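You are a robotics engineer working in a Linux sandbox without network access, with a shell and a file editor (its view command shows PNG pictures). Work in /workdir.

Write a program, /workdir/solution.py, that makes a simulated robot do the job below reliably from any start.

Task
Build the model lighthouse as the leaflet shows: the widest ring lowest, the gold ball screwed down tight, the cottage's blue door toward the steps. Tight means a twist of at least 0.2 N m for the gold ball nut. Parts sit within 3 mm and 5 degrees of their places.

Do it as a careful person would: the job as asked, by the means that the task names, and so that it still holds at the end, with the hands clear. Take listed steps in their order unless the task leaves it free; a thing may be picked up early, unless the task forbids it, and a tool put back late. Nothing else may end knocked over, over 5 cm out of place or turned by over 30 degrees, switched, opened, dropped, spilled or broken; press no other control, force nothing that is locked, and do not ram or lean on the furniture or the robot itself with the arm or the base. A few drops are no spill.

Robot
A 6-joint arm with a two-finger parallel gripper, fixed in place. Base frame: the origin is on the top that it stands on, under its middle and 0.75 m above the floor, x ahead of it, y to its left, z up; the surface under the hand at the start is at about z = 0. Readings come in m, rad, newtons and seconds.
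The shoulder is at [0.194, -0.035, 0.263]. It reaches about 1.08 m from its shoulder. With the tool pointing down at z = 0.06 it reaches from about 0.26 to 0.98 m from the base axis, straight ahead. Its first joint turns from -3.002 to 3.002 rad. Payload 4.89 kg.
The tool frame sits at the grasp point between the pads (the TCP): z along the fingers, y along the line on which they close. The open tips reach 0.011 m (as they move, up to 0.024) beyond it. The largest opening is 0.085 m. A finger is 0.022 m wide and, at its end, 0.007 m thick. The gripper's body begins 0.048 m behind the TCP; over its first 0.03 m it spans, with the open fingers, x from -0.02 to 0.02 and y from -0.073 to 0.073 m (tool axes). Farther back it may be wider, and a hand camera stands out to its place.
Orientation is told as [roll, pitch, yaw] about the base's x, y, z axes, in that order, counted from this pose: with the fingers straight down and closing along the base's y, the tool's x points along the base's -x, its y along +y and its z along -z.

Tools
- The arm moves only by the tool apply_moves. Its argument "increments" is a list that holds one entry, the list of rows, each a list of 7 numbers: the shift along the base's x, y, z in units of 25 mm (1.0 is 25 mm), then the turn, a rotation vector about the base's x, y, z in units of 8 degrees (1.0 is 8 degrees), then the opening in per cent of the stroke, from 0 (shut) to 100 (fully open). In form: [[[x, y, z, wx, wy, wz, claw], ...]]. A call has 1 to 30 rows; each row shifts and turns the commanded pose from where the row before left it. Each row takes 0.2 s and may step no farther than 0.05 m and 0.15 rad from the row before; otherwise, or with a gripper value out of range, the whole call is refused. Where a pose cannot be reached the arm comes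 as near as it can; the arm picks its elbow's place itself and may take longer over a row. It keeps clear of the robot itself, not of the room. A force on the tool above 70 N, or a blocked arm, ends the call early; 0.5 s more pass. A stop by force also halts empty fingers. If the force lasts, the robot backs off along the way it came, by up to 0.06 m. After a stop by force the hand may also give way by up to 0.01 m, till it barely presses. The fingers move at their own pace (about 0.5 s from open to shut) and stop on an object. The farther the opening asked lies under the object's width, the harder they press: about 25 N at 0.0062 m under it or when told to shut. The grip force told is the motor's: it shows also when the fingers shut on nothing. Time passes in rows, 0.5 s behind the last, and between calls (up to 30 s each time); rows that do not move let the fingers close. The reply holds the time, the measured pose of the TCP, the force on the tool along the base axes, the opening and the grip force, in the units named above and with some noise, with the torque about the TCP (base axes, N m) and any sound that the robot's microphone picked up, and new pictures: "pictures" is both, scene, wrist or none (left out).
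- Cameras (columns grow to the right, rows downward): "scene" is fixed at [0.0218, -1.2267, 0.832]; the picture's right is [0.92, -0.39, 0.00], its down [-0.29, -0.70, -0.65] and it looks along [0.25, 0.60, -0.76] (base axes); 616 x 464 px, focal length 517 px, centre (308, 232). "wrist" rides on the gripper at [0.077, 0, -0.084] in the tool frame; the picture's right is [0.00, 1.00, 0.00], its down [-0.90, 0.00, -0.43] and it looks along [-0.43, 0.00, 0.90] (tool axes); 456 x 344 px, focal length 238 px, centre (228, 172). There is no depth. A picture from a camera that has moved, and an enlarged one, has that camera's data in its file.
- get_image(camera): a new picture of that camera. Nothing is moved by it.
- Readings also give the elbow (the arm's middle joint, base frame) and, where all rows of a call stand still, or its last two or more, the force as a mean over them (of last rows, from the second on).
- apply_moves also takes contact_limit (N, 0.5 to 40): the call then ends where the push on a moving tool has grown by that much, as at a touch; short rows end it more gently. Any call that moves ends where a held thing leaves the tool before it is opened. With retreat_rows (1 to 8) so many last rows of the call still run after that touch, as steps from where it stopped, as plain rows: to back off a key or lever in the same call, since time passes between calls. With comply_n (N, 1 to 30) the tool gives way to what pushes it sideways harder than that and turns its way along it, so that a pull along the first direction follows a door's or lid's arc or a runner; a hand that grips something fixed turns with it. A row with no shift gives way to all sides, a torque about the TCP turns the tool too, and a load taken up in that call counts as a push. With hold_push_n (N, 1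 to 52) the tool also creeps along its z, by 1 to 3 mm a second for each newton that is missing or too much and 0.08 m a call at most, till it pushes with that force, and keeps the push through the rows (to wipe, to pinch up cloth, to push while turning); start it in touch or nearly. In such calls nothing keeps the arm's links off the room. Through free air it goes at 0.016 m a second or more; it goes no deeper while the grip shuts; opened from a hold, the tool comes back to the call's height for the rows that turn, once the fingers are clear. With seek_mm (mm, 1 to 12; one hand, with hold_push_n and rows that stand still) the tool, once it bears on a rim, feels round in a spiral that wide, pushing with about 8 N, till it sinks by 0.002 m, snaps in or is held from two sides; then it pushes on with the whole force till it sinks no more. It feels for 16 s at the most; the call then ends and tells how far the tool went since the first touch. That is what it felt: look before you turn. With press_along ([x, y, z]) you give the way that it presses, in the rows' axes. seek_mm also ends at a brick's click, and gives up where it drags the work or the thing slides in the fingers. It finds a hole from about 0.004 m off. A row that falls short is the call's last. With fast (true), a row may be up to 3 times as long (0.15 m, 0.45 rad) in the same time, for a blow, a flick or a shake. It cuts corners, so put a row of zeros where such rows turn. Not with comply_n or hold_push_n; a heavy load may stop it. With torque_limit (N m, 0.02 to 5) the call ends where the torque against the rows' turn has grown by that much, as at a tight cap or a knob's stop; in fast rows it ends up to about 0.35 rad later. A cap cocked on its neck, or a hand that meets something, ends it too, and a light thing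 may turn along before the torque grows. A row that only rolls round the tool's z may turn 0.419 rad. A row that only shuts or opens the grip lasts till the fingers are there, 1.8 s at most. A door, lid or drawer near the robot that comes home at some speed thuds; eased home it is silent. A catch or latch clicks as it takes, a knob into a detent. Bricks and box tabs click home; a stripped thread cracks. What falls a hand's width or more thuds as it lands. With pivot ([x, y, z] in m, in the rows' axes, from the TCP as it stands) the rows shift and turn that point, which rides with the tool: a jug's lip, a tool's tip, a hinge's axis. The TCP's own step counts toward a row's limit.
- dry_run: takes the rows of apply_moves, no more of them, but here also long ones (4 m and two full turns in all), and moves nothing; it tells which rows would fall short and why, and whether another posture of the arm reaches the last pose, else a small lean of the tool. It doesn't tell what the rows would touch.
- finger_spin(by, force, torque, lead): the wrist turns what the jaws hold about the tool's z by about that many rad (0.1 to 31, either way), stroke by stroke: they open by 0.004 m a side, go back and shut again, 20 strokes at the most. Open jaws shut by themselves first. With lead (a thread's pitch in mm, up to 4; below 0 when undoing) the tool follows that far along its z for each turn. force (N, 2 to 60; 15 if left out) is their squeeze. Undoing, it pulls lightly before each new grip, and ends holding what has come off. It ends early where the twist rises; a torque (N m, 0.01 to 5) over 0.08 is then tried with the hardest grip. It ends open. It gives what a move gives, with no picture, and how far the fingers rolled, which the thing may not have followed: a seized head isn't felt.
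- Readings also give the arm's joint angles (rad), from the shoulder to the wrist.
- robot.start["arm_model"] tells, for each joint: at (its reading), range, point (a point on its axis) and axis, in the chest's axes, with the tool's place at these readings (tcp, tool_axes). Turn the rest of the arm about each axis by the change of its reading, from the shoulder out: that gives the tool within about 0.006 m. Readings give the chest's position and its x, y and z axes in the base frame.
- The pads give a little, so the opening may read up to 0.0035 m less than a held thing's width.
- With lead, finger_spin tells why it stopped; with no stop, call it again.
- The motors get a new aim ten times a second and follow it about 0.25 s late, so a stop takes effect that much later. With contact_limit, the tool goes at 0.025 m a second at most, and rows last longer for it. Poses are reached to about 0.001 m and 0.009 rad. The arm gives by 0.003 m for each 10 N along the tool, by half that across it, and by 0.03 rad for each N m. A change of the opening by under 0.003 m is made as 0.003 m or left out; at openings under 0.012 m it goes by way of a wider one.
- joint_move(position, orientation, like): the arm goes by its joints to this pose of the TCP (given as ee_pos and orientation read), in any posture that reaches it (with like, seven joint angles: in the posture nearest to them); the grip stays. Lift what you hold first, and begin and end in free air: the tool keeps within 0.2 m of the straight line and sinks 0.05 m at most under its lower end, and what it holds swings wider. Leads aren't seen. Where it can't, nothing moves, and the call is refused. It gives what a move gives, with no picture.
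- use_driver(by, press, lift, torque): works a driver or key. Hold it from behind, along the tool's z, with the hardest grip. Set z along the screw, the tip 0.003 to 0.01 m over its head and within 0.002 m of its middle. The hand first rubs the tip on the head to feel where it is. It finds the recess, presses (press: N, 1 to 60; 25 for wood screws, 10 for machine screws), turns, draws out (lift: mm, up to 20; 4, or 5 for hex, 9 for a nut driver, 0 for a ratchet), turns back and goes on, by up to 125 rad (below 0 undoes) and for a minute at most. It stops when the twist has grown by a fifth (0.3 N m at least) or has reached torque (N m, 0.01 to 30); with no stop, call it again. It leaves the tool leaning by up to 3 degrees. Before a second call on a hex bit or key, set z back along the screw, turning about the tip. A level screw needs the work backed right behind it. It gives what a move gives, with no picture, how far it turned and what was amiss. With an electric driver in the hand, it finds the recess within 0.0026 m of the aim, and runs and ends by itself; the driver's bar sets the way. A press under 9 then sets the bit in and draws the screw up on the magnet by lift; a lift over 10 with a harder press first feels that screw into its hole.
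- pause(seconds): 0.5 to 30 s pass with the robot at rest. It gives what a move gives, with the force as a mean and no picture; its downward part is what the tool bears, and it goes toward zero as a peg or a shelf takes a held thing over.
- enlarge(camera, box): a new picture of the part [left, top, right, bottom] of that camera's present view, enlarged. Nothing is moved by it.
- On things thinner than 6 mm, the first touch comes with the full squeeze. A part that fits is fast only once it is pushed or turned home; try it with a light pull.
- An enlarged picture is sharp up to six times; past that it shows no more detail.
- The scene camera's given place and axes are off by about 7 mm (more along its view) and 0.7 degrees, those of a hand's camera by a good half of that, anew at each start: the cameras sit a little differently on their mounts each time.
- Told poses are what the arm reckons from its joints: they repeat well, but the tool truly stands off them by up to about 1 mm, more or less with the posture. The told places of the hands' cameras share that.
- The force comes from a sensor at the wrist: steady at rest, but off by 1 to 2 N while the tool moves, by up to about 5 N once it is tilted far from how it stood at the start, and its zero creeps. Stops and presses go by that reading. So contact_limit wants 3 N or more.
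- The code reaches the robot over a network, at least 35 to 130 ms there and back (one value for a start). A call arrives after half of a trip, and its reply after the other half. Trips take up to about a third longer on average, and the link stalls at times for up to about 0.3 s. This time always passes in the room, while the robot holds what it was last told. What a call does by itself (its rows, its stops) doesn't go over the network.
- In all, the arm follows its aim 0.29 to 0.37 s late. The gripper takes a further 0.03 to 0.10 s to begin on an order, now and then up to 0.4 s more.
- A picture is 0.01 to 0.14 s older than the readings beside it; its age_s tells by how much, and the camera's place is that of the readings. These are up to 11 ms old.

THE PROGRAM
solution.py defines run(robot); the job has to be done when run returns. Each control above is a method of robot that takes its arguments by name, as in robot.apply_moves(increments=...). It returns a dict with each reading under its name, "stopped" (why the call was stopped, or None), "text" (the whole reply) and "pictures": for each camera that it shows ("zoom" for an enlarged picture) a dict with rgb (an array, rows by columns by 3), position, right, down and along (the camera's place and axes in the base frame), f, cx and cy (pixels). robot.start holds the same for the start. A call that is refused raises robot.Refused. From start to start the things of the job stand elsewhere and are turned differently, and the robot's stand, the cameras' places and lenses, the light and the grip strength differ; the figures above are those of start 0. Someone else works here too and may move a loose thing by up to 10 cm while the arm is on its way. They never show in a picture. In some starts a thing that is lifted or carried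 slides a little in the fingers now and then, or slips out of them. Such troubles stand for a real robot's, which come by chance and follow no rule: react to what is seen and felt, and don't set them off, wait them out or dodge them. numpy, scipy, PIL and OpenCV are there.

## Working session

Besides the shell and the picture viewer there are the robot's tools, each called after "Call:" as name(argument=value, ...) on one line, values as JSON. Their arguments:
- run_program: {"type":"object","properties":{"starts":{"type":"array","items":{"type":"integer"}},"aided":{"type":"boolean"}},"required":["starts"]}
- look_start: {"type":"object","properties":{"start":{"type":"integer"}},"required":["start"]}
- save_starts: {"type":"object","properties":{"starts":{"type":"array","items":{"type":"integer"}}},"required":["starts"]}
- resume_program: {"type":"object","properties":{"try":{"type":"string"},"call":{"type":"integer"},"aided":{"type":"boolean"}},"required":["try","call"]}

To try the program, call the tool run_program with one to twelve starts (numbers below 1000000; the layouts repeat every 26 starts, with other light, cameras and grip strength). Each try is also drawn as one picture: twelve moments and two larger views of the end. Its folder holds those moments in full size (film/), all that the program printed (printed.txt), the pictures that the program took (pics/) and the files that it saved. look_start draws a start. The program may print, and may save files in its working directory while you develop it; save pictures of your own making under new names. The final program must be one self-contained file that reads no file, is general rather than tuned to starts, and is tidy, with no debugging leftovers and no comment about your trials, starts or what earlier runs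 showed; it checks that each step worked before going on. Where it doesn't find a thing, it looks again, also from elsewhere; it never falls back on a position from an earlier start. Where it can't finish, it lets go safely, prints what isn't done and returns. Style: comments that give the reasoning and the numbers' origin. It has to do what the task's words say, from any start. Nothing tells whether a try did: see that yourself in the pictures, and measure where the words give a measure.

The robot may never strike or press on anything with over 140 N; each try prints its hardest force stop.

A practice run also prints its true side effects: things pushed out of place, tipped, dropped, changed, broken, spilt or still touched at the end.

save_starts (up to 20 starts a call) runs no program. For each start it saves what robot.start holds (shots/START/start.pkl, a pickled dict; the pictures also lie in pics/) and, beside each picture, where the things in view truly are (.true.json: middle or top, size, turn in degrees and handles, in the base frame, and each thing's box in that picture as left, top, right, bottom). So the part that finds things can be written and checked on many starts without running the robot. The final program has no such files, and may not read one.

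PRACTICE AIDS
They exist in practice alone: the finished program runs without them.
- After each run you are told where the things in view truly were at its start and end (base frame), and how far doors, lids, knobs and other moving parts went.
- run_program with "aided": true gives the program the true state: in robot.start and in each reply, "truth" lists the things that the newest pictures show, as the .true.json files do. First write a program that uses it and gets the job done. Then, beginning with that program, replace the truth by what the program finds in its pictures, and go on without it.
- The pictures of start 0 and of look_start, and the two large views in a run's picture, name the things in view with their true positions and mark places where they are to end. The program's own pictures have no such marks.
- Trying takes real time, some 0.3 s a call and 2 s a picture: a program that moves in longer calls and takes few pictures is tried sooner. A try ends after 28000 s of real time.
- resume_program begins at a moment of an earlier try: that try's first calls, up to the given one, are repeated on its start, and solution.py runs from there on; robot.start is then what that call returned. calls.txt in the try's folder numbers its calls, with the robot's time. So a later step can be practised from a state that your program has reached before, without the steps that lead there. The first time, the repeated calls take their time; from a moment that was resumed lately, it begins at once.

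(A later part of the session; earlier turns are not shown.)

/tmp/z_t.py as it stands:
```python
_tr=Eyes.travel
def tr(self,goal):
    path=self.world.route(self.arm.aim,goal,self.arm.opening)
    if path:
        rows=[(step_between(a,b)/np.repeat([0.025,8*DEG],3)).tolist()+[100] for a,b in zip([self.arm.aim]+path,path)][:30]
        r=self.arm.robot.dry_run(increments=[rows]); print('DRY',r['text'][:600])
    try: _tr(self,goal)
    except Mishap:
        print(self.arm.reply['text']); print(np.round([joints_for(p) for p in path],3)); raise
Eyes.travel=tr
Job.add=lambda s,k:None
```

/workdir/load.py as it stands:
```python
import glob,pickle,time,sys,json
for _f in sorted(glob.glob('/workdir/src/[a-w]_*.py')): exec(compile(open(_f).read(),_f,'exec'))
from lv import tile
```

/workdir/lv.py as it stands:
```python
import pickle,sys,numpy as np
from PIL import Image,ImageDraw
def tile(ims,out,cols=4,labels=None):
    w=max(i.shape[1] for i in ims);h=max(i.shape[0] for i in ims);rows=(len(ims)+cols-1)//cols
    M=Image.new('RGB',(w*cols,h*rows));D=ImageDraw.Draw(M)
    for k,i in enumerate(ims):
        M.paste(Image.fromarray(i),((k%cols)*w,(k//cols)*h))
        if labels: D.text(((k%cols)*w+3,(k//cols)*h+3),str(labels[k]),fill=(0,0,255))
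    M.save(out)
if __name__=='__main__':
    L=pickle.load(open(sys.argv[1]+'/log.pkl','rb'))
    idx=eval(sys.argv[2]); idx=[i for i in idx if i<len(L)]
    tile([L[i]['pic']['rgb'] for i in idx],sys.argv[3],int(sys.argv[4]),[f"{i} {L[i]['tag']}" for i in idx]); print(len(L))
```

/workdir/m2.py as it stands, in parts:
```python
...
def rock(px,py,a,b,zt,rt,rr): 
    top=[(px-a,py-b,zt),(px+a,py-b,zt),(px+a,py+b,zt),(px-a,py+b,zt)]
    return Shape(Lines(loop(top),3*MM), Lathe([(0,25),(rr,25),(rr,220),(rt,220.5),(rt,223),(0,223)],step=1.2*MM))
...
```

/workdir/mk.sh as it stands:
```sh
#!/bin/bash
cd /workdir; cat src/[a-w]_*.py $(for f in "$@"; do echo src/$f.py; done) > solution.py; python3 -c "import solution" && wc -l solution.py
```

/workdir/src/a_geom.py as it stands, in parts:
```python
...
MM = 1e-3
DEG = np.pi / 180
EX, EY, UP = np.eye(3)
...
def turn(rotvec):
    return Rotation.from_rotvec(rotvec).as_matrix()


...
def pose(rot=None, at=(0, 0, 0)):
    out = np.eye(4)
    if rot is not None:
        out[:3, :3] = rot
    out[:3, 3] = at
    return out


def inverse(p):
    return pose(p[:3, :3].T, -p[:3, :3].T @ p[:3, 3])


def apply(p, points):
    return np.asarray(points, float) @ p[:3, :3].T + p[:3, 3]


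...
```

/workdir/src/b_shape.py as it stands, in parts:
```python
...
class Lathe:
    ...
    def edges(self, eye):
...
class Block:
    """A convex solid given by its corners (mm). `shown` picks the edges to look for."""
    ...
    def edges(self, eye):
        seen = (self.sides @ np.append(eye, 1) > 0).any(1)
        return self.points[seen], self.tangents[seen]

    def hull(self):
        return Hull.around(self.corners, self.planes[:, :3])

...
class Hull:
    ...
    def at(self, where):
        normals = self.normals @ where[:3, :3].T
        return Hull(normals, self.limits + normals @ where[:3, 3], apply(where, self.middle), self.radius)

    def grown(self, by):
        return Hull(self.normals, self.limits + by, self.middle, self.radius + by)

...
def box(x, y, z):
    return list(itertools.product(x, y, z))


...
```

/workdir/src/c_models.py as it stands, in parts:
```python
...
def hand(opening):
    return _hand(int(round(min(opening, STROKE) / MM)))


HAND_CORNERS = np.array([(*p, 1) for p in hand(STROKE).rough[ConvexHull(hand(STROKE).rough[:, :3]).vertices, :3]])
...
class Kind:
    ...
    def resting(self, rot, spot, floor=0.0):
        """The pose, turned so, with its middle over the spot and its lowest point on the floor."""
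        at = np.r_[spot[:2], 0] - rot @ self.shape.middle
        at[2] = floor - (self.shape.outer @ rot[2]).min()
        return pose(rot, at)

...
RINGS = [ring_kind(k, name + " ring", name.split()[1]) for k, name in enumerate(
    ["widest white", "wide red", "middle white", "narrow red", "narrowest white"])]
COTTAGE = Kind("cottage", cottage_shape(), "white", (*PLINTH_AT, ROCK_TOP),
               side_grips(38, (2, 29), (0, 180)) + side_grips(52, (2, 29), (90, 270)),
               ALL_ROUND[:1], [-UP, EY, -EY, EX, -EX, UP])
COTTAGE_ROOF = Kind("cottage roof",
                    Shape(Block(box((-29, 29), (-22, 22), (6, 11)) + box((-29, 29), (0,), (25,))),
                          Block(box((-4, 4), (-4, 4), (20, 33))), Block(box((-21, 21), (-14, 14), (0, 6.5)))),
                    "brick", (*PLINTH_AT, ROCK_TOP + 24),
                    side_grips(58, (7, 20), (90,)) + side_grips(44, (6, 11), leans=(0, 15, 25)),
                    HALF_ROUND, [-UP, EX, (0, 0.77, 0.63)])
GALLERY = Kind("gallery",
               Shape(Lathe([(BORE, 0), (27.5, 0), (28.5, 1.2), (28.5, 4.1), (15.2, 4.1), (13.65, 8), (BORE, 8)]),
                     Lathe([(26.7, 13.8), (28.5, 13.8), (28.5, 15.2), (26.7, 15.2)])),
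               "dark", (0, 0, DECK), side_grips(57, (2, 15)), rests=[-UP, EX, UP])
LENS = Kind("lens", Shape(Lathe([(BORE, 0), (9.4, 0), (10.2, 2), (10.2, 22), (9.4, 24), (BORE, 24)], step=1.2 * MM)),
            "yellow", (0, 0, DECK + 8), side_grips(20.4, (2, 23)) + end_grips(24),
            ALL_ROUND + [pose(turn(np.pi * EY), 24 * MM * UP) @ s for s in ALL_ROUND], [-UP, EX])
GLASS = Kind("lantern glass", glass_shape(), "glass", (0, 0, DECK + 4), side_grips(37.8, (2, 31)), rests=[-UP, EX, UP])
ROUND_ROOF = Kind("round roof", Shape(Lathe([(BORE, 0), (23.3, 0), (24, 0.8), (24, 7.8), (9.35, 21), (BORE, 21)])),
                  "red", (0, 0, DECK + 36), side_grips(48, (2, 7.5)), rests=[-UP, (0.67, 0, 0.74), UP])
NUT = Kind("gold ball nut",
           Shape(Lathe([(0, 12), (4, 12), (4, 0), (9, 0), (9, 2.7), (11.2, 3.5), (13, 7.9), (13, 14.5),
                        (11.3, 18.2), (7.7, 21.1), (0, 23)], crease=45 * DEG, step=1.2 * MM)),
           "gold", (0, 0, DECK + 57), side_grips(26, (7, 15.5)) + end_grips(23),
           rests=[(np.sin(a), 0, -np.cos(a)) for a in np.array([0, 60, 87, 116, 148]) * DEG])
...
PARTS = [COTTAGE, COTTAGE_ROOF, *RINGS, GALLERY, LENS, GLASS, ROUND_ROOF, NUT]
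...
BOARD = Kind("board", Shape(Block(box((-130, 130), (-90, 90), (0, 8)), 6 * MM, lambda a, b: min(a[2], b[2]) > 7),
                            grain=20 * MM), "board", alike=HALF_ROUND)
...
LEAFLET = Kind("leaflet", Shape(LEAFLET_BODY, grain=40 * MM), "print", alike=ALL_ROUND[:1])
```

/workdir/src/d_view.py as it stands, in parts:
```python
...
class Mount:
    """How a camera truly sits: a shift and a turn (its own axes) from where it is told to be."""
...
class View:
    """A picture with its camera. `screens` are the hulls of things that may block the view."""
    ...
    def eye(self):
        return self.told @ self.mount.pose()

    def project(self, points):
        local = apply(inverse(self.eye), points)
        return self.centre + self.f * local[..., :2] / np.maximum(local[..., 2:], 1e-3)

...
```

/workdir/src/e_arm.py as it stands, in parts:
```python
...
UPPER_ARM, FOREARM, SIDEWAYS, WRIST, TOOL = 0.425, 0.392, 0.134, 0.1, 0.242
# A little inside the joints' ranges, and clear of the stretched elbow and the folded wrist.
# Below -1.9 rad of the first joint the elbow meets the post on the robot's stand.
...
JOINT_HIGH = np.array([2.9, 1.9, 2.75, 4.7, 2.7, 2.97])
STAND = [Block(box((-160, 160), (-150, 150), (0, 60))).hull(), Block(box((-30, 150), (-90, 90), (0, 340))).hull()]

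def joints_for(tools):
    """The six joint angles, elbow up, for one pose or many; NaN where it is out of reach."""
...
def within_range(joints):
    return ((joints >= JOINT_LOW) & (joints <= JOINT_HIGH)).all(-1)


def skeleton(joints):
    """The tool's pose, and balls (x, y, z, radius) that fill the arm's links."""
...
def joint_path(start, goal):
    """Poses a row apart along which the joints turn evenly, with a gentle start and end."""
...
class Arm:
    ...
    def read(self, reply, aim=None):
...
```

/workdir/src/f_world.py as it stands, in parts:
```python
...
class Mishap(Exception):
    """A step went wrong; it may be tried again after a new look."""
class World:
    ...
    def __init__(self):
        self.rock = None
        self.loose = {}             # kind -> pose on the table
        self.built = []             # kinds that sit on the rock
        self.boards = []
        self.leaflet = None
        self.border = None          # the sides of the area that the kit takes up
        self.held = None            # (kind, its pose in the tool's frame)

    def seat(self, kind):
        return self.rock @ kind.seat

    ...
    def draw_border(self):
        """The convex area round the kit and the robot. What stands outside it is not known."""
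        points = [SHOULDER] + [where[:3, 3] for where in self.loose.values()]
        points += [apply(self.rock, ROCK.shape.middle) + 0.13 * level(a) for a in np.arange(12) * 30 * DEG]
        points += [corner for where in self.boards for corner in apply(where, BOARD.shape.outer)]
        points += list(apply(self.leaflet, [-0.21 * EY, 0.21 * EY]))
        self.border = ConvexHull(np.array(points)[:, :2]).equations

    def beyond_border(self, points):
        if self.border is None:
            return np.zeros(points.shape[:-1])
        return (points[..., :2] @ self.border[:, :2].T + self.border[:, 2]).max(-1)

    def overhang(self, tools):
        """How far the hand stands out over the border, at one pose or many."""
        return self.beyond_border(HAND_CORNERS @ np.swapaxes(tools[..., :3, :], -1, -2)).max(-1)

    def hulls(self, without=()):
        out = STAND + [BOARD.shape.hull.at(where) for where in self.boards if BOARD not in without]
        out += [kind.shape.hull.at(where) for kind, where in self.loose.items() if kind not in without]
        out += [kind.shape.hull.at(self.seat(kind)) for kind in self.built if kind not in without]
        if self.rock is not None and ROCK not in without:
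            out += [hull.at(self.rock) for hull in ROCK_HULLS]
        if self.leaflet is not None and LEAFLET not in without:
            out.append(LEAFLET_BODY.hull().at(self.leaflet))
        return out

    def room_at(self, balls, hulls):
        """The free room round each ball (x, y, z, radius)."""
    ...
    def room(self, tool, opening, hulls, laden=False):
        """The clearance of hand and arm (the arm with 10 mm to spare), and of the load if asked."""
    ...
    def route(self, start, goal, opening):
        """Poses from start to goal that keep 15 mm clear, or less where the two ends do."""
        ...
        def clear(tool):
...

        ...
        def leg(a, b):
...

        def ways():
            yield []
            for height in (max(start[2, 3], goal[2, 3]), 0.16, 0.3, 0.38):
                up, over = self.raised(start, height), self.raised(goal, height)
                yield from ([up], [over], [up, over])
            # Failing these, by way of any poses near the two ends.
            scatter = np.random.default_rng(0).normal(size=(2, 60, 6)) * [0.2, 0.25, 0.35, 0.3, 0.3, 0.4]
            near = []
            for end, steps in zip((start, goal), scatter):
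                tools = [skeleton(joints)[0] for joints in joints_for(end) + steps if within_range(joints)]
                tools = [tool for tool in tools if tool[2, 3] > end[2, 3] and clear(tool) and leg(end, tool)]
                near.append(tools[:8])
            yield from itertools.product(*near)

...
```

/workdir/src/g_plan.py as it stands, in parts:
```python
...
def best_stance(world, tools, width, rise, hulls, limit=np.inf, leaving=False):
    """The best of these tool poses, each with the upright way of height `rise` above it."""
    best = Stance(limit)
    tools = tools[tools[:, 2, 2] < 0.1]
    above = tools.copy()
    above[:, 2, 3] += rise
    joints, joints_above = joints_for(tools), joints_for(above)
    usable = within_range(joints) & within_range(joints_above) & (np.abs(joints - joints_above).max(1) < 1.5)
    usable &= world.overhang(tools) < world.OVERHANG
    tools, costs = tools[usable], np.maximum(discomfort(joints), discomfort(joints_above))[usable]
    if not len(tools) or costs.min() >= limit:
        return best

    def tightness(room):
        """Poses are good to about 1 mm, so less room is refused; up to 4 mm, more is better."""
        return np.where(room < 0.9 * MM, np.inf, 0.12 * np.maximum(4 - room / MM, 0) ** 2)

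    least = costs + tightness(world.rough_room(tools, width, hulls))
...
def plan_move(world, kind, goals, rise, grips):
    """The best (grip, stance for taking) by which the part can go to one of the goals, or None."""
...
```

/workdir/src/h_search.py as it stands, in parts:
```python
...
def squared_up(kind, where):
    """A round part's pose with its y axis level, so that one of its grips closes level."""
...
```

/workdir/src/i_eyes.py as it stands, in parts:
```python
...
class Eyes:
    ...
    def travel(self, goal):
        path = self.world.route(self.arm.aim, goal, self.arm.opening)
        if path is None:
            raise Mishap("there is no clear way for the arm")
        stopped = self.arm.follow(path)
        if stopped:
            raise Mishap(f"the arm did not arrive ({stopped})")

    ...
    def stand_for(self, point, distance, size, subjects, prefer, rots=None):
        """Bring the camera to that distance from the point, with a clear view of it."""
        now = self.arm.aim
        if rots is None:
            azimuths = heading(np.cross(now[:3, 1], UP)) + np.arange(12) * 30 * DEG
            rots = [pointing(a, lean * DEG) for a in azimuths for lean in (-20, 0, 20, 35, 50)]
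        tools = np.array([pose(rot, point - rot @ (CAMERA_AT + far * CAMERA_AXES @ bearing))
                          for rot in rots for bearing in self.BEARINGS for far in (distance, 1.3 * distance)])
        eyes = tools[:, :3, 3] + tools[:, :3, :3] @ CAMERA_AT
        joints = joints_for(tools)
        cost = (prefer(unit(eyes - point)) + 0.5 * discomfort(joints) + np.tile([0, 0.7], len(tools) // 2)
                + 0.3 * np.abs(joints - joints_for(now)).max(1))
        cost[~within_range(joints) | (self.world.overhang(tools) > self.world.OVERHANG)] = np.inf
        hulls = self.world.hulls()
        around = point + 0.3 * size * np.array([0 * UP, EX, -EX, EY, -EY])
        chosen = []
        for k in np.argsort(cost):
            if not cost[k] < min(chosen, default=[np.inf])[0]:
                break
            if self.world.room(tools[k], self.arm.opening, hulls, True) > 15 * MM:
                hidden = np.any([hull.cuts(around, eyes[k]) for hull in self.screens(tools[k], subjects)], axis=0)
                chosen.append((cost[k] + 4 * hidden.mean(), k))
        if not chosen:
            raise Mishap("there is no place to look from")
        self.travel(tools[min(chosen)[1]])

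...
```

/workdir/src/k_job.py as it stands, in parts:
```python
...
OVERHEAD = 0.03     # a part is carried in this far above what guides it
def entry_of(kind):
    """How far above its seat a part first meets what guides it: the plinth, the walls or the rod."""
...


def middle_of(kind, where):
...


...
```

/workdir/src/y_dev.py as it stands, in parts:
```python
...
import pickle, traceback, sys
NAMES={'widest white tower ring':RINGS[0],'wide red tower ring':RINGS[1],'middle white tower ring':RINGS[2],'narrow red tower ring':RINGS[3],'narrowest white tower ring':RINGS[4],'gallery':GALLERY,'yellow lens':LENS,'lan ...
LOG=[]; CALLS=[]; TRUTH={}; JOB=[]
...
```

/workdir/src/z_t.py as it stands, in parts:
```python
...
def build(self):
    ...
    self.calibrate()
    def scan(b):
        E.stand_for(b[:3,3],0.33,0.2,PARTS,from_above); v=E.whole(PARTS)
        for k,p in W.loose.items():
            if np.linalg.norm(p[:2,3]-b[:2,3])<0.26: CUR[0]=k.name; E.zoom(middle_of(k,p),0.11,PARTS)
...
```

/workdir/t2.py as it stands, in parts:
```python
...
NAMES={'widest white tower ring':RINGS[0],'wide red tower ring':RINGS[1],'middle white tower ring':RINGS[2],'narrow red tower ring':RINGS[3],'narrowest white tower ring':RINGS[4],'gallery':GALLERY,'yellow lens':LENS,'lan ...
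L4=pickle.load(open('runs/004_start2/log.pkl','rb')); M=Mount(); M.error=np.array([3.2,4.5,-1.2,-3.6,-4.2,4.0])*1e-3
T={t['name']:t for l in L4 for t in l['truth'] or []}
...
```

View /workdir/v/a.png

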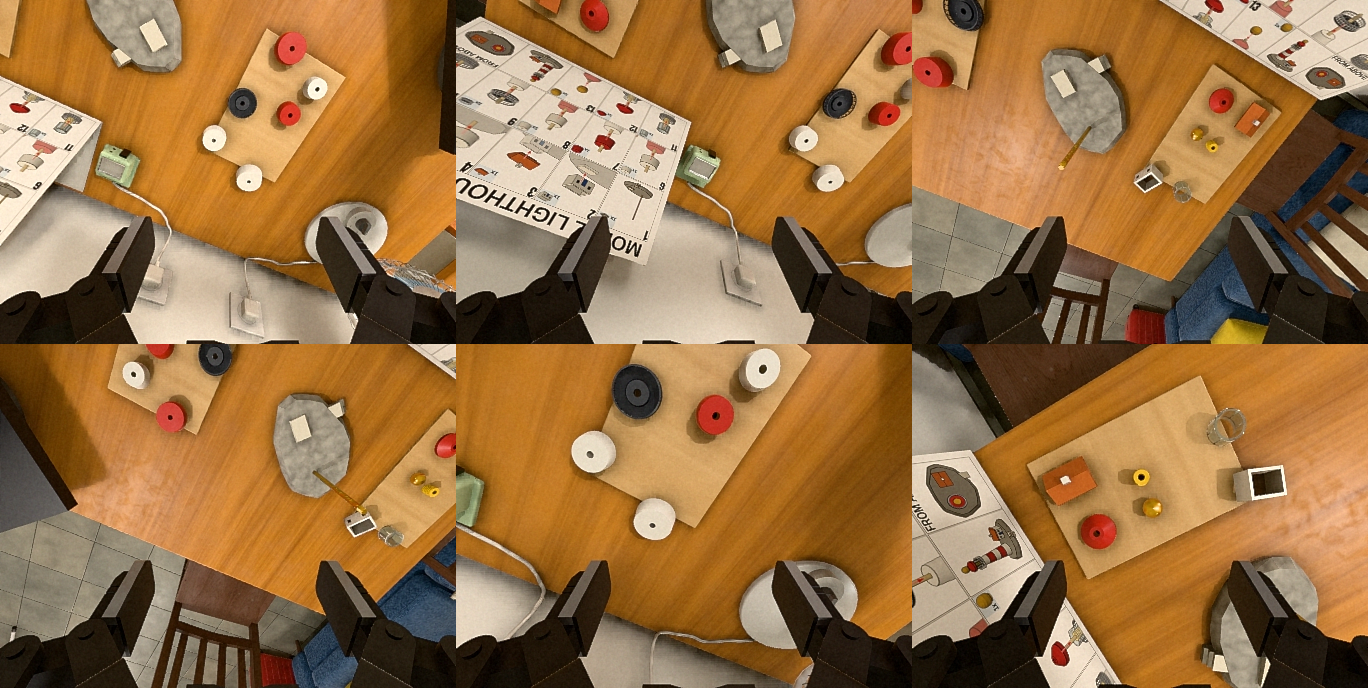

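```bash
cd /workdir && cat > ut.py <<'E'
exec(open('load.py').read())
np.set_printoptions(precision=3,suppress=True,linewidth=170)
K={k.name:k for k in PARTS}
NAMES={'widest white tower ring':RINGS[0],'wide red tower ring':RINGS[1],'middle white tower ring':RINGS[2],'narrow red tower ring':RINGS[3],'narrowest white tower ring':RINGS[4],'gallery':GALLERY,'yellow lens':LENS,'lantern glass':GLASS,'round red roof':ROUND_ROOF,'white cottage':COTTAGE,'cottage roof':COTTAGE_ROOF,'gold ball nut':NUT}
def load(p): return pickle.load(open(glob.glob(f'runs/{p}')[0]+'/log.pkl','rb'))
def world_of(e):
    W=World(); W.rock=e['rock']; W.boards=e['boards']; W.leaflet=e['leaflet']; W.loose={K[n]:p for n,p in e['loose'].items()}; W.built=[K[n] for n in e['built']]
    W.held=e['held'] and (K[e['held'][0]],e['held'][1])
    if W.rock is not None and W.leaflet is not None: W.draw_border()
    return W
def view_of(e,mount=None,subjects=None):
    m=Mount(); m.error=e['mount'].copy() if mount is None else mount
    sc=[h.at(e['tool']).grown(0.7*MM) for h in hand(e['opening']).hulls[:-2]] if e['cam']!='scene' else []
    if subjects is not None: sc+=[h.grown(-MM) for h in world_of(e).hulls(without=[BOARD,LEAFLET,*subjects])]
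    return View({**e['pic'],'rgb':cv2.imdecode(e['pic']['rgb'],1)},m,sc)
def tpose(t): return pose(turn(UP*t['yaw']*DEG),[*t['centre'][:2],0])
def truth_of(s):
    T={}
    for f in glob.glob(f'shots/{s%26}/pics/*.true.json'):
        j=json.load(open(f))
        for t in (j if isinstance(j,list) else j['things']): T[t['name']]=t
    return T
class A: pass
def fake_eyes(L,e,W):
    arm=A(); arm.aim=arm.tool=e['tool']; arm.opening=e['opening']; arm.robot=A(); arm.robot.start=L['start']
    def follow(path): arm.aim=arm.tool=path[-1]; arm.path=path
    arm.follow=follow
    return Eyes(arm,W)
def draw(v,shape,where,col=(0,255,0),im=None):
    im=v.rgb.clip(0,255).astype(np.uint8).copy() if im is None else im
    p,_=shape.edges(apply(inverse(where),v.eye[:3,3]))
    for x,y in v.project(apply(where,p)):
        if 0<=x<im.shape[1]-1 and 0<=y<im.shape[0]-1: im[int(round(y)),int(round(x))]=col
    return im
E
cat > t3.py <<'E'
exec(open('ut.py').read())
L=load('014_start40'); e=L['log'][-1]; W=world_of(e); E=fake_eyes(L,e,W)
def tr(goal):
    a=E.arm.aim; H=W.hulls()
    print(a[:3,3],joints_for(a),W.room(a,0.085,H),W.overhang(a)); print(goal[:3,3],joints_for(goal),W.room(goal,0.085,H),W.overhang(goal))
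    for p in joint_path(a,goal): print('   ',p[:3,3],W.room(p,0.085,H),W.overhang(p))
    print(W.route(a,goal,0.085) is None)
E.travel=tr
E.stand_for(middle_of(LENS,W.loose[LENS]),0.18,0.06,[LENS],from_above)
E
python3 t3.py
```

```text
[ 0.426 -0.775  0.115] [-1.286  1.06   0.805  1.866  1.572 -2.258] 0.019442983262880256 0.02047260962096603
[ 0.279 -0.701  0.109] [-1.451  0.77   1.388  2.158  1.571 -1.9  ] 0.029999999999999992 -0.04888115728472984
    [ 0.406 -0.77   0.115] 0.015524406163408125 -0.000827721135325088
    [ 0.368 -0.757  0.114] 0.007767455233468459 -0.04341393285216677
    [ 0.332 -0.739  0.112] 0.00023561740058498926 -0.08547099175344086
    [ 0.296 -0.715  0.11 ] -0.0050165046180131595 -0.06173728022145511
    [ 0.279 -0.701  0.109] 0.029999999999999992 -0.04888115728472987
False
```

```bash
cd /workdir && cat > t3.py <<'E'
exec(open('ut.py').read())
L=load('014_start40'); e=L['log'][-1]; W=world_of(e); E=fake_eyes(L,e,W)
print(e['kind'],e['n'],L['calls'][-1][0],L['calls'][-1][1])
def why(T):
    fine=hand(0.085).fine; hb=np.c_[apply(T,fine[:,:3]),fine[:,3]]; ab=skeleton(joints_for(T))[1]+[0,0,0,0.01]
    H=W.hulls(); a=[W.room_at(hb,[h]).min() for h in H]; b=[W.room_at(ab,[h]).min() for h in H]
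    print('   ',T[:3,3],'hand',np.argmin(a),round(min(a),3),'arm',np.argmin(b),round(min(b),3),len(H),round(W.overhang(T),3))
def tr(goal):
    a=E.arm.aim
    why(a)
    for p in joint_path(a,goal): why(p)
    t=time.time(); r=W.route(a,goal,0.085); print(r and len(r),time.time()-t)
    if r:
        for p in r: why(p)
E.travel=tr
E.stand_for(middle_of(LENS,W.loose[LENS]),0.18,0.06,[LENS],from_above)
print(W.rock[:3,3])
E
python3 t3.py
```

```text
gold ball nut 53 53 enlarge
    [ 0.426 -0.775  0.115] hand 0 0.03 arm 1 0.019 21 0.02
    [ 0.406 -0.77   0.115] hand 0 0.03 arm 1 0.016 21 -0.001
    [ 0.368 -0.757  0.114] hand 0 0.03 arm 1 0.008 21 -0.043
    [ 0.332 -0.739  0.112] hand 0 0.03 arm 1 0.0 21 -0.085
    [ 0.296 -0.715  0.11 ] hand 0 0.03 arm 1 -0.005 21 -0.062
    [ 0.279 -0.701  0.109] hand 0 0.03 arm 0 0.03 21 -0.049
28 1.5039474964141846
    [ 0.426 -0.78   0.135] hand 0 0.03 arm 1 0.019 21 0.021
    [ 0.428 -0.787  0.174] hand 0 0.03 arm 1 0.019 21 0.021
    [ 0.428 -0.793  0.213] hand 0 0.03 arm 1 0.019 21 0.021
    [ 0.428 -0.796  0.253] hand 0 0.03 arm 1 0.019 21 0.021
    [ 0.427 -0.797  0.293] hand 0 0.03 arm 1 0.019 21 0.019
    [ 0.425 -0.795  0.333] hand 0 0.03 arm 1 0.019 21 0.017
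    [ 0.423 -0.791  0.373] hand 0 0.03 arm 1 0.019 21 0.013
    [ 0.42  -0.784  0.412] hand 0 0.03 arm 1 0.019 21 0.009
    [ 0.418 -0.78   0.432] hand 0 0.03 arm 1 0.018 21 0.008
    [ 0.418 -0.78   0.432] hand 0 0.03 arm 1 0.018 21 0.008
    [ 0.432 -0.774  0.418] hand 0 0.03 arm 1 0.018 21 0.019
    [ 0.456 -0.755  0.392] hand 0 0.03 arm 1 0.017 21 0.037
    [ 0.474 -0.73   0.365] hand 0 0.03 arm 0 0.03 21 0.052
    [ 0.488 -0.702  0.341] hand 0 0.03 arm 0 0.03 21 0.062
    [ 0.498 -0.67   0.317] hand 0 0.03 arm 0 0.03 21 0.07
    [ 0.505 -0.636  0.296] hand 0 0.03 arm 0 0.03 21 0.075
    [ 0.509 -0.601  0.276] hand 0 0.03 arm 0 0.03 21 0.078
    [ 0.51  -0.583  0.266] hand 0 0.03 arm 0 0.03 21 0.078
    [ 0.51  -0.583  0.266] hand 0 0.03 arm 0 0.03 21 0.078
    [ 0.496 -0.596  0.255] hand 0 0.03 arm 0 0.03 21 0.064
    [ 0.466 -0.618  0.233] hand 0 0.03 arm 0 0.03 21 0.035
    [ 0.435 -0.639  0.211] hand 0 0.03 arm 0 0.03 21 0.006
    [ 0.402 -0.657  0.188] hand 0 0.03 arm 0 0.03 21 -0.024
    [ 0.368 -0.672  0.166] hand 0 0.03 arm 0 0.03 21 -0.055
    [ 0.333 -0.686  0.143] hand 0 0.03 arm 0 0.03 21 -0.087
    [ 0.297 -0.697  0.12 ] hand 0 0.03 arm 0 0.03 21 -0.067
    [ 0.279 -0.701  0.109] hand 0 0.03 arm 0 0.03 21 -0.049
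    [ 0.279 -0.701  0.109] hand 0 0.03 arm 0 0.03 21 -0.049
[ 0.265 -0.555  0.   ]
```

```bash
cd /workdir && python3 - <<'E'
s=open('src/e_arm.py').read()
s=s.replace("STAND = [Block(box((-160, 160), (-150, 150), (0, 60))).hull(), Block(box((-30, 150), (-90, 90), (0, 340))).hull()]","STAND = Block(box((-160, 160), (-150, 150), (0, 60))).hull()")
open('src/e_arm.py','w').write(s)
s=open('src/f_world.py').read()
s=s.replace("out = STAND + [BOARD","out = [STAND] + [BOARD")
s=s.replace("""        return self.beyond_border(HAND_CORNERS @ np.swapaxes(tools[..., :3, :], -1, -2)).max(-1)
""","""        corners = self.beyond_border(HAND_CORNERS @ np.swapaxes(tools[..., :3, :], -1, -2)).max(-1)
        return np.maximum(corners, self.beyond_border(tools[..., :3, 3] - TOOL * tools[..., :3, 2]) + WRIST_GIRTH)

    def allows(self, tools):
        \"\"\"Which of the poses are in reach, over the known area, and unlike those that have failed.\"\"\"
        joints = joints_for(tools)
        out = within_range(joints) & (self.overhang(tools) < self.OVERHANG)
        for failed in self.failed:
            out &= np.abs(joints - joints_for(failed)).max(-1) > 0.2
        return out
""").replace("How far the hand stands out over","How far hand or wrist stand out over")
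s=s.replace("""        self.held = None  ""","""        self.failed = []            # tool poses that the arm could not get to
        self.held = None  """)
s=s.replace("""for joints in joints_for(end) + steps if within_range(joints)]
                tools = [tool for tool in tools if tool[2, 3] > end[2, 3] and clear(tool) and leg(end, tool)]
                near.append(tools[:8])""","""for joints in joints_for(end) + steps]
                near.append([tool for tool in tools if tool[2, 3] > end[2, 3] and self.allows(tool)
                             and clear(tool) and leg(end, tool)][:8])""")
open('src/f_world.py','w').write(s)
s=open('src/e_arm.py').read()
s=s.replace("# A little inside the joints","WRIST_GIRTH = 0.07                          # round the wrist's middle, its housings included\n# A little inside the joints")
open('src/e_arm.py','w').write(s)
s=open('src/g_plan.py').read()
s=s.replace("""    usable = within_range(joints) & within_range(joints_above) & (np.abs(joints - joints_above).max(1) < 1.5)
    usable &= world.overhang(tools) < world.OVERHANG
""","""    usable = world.allows(tools) & world.allows(above) & (np.abs(joints - joints_above).max(1) < 1.5)
""")
open('src/g_plan.py','w').write(s)
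s=open('src/i_eyes.py').read()
s=s.replace("cost[~within_range(joints) | (self.world.overhang(tools) > self.world.OVERHANG)] = np.inf","cost[~self.world.allows(tools)] = np.inf")
s=s.replace("""        path = self.world.route(self.arm.aim, goal, self.arm.opening)
        if path is None:
            raise Mishap("there is no clear way for the arm")
        stopped = self.arm.follow(path)
        if stopped:
            raise""","""        path = self.world.route(self.arm.aim, goal, self.arm.opening)
        stopped = "there is no clear way" if path is None else self.arm.follow(path)
        if stopped:
            if "left the tool" not in stopped:
                self.world.failed.append(goal)
            raise""")
open('src/i_eyes.py','w').write(s)
E
cat > t4.py <<'E'
exec(open('ut.py').read())
def true_world(s):
    T=truth_of(s); W=World()
    W.rock=tpose(T['grey model rock'])@pose(None,[-0.044,0.0176,0])
    W.boards=[tpose(t) for n,t in T.items() if 'board' in n]
    t=T['lighthouse leaflet']; W.leaflet=pose(turn(UP*(t['yaw']+90)*DEG),[*t['centre'][:2],0])@pose(None,[-0.0965,0,0])
    for n,k in NAMES.items():
        if n in T:
            t=T[n]; rot=turn(UP*t['yaw']*DEG)
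            if t['tilt']>60: rot=rot@turn(EY*np.pi/2)
            W.loose[k]=k.resting(rot,np.array(t['centre']),0.008 if t['centre'][2]>k.height/2+0.003 and t['tilt']<60 else 0)
    W.draw_border(); return W,T
if __name__=='__main__':
  for s in range(26):
    W,T=true_world(s); fan=apply(W.leaflet,[0.012,0.856,0]); t=time.time(); out=[]
    head=(s,len(W.boards),len(W.loose),round(W.beyond_border(fan)-0.134,3))
    for k in PARTS:
        if k in W.loose:
            W.loose[k]=squared_up(k,W.loose[k])
            grips=[g for g in k.grips if k is not NUT or g.tool[2,2]<-0.999]
            p=plan_move(W,k,W.seat(k)@k.alike,entry_of(k)+OVERHEAD,grips)
            out.append('--' if p is None else '%d'%round(np.arctan2(-p[0].tool[2,0],-p[0].tool[2,2])/DEG))
            del W.loose[k]
        W.built.append(k)
    print(head,' '.join(out),round(time.time()-t,1),flush=True)
E
python3 t4.py
```

```text
Traceback (most recent call last):
  File "/workdir/t4.py", line 15, in <module>
    W,T=true_world(s); fan=apply(W.leaflet,[0.012,0.856,0]); t=time.time(); out=[]
        ~~~~~~~~~~^^^
  File "/workdir/t4.py", line 6, in true_world
    t=T['lighthouse leaflet']; W.leaflet=pose(turn(UP*(t['yaw']+90)*DEG),[*t['centre'][:2],0])@pose(None,[-0.0965,0,0])
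      ~^^^^^^^^^^^^^^^^^^^^^^
KeyError: 'lighthouse leaflet'
```

```bash
cd /workdir && sed -i 's/^    def scan(b):/    pickle.dump(dict(TRUTH),open("truth.pkl","wb"))\n    def scan(b):/' src/z_t.py && ./mk.sh y_dev z_aid z_t
```

```text
1764 solution.py
```

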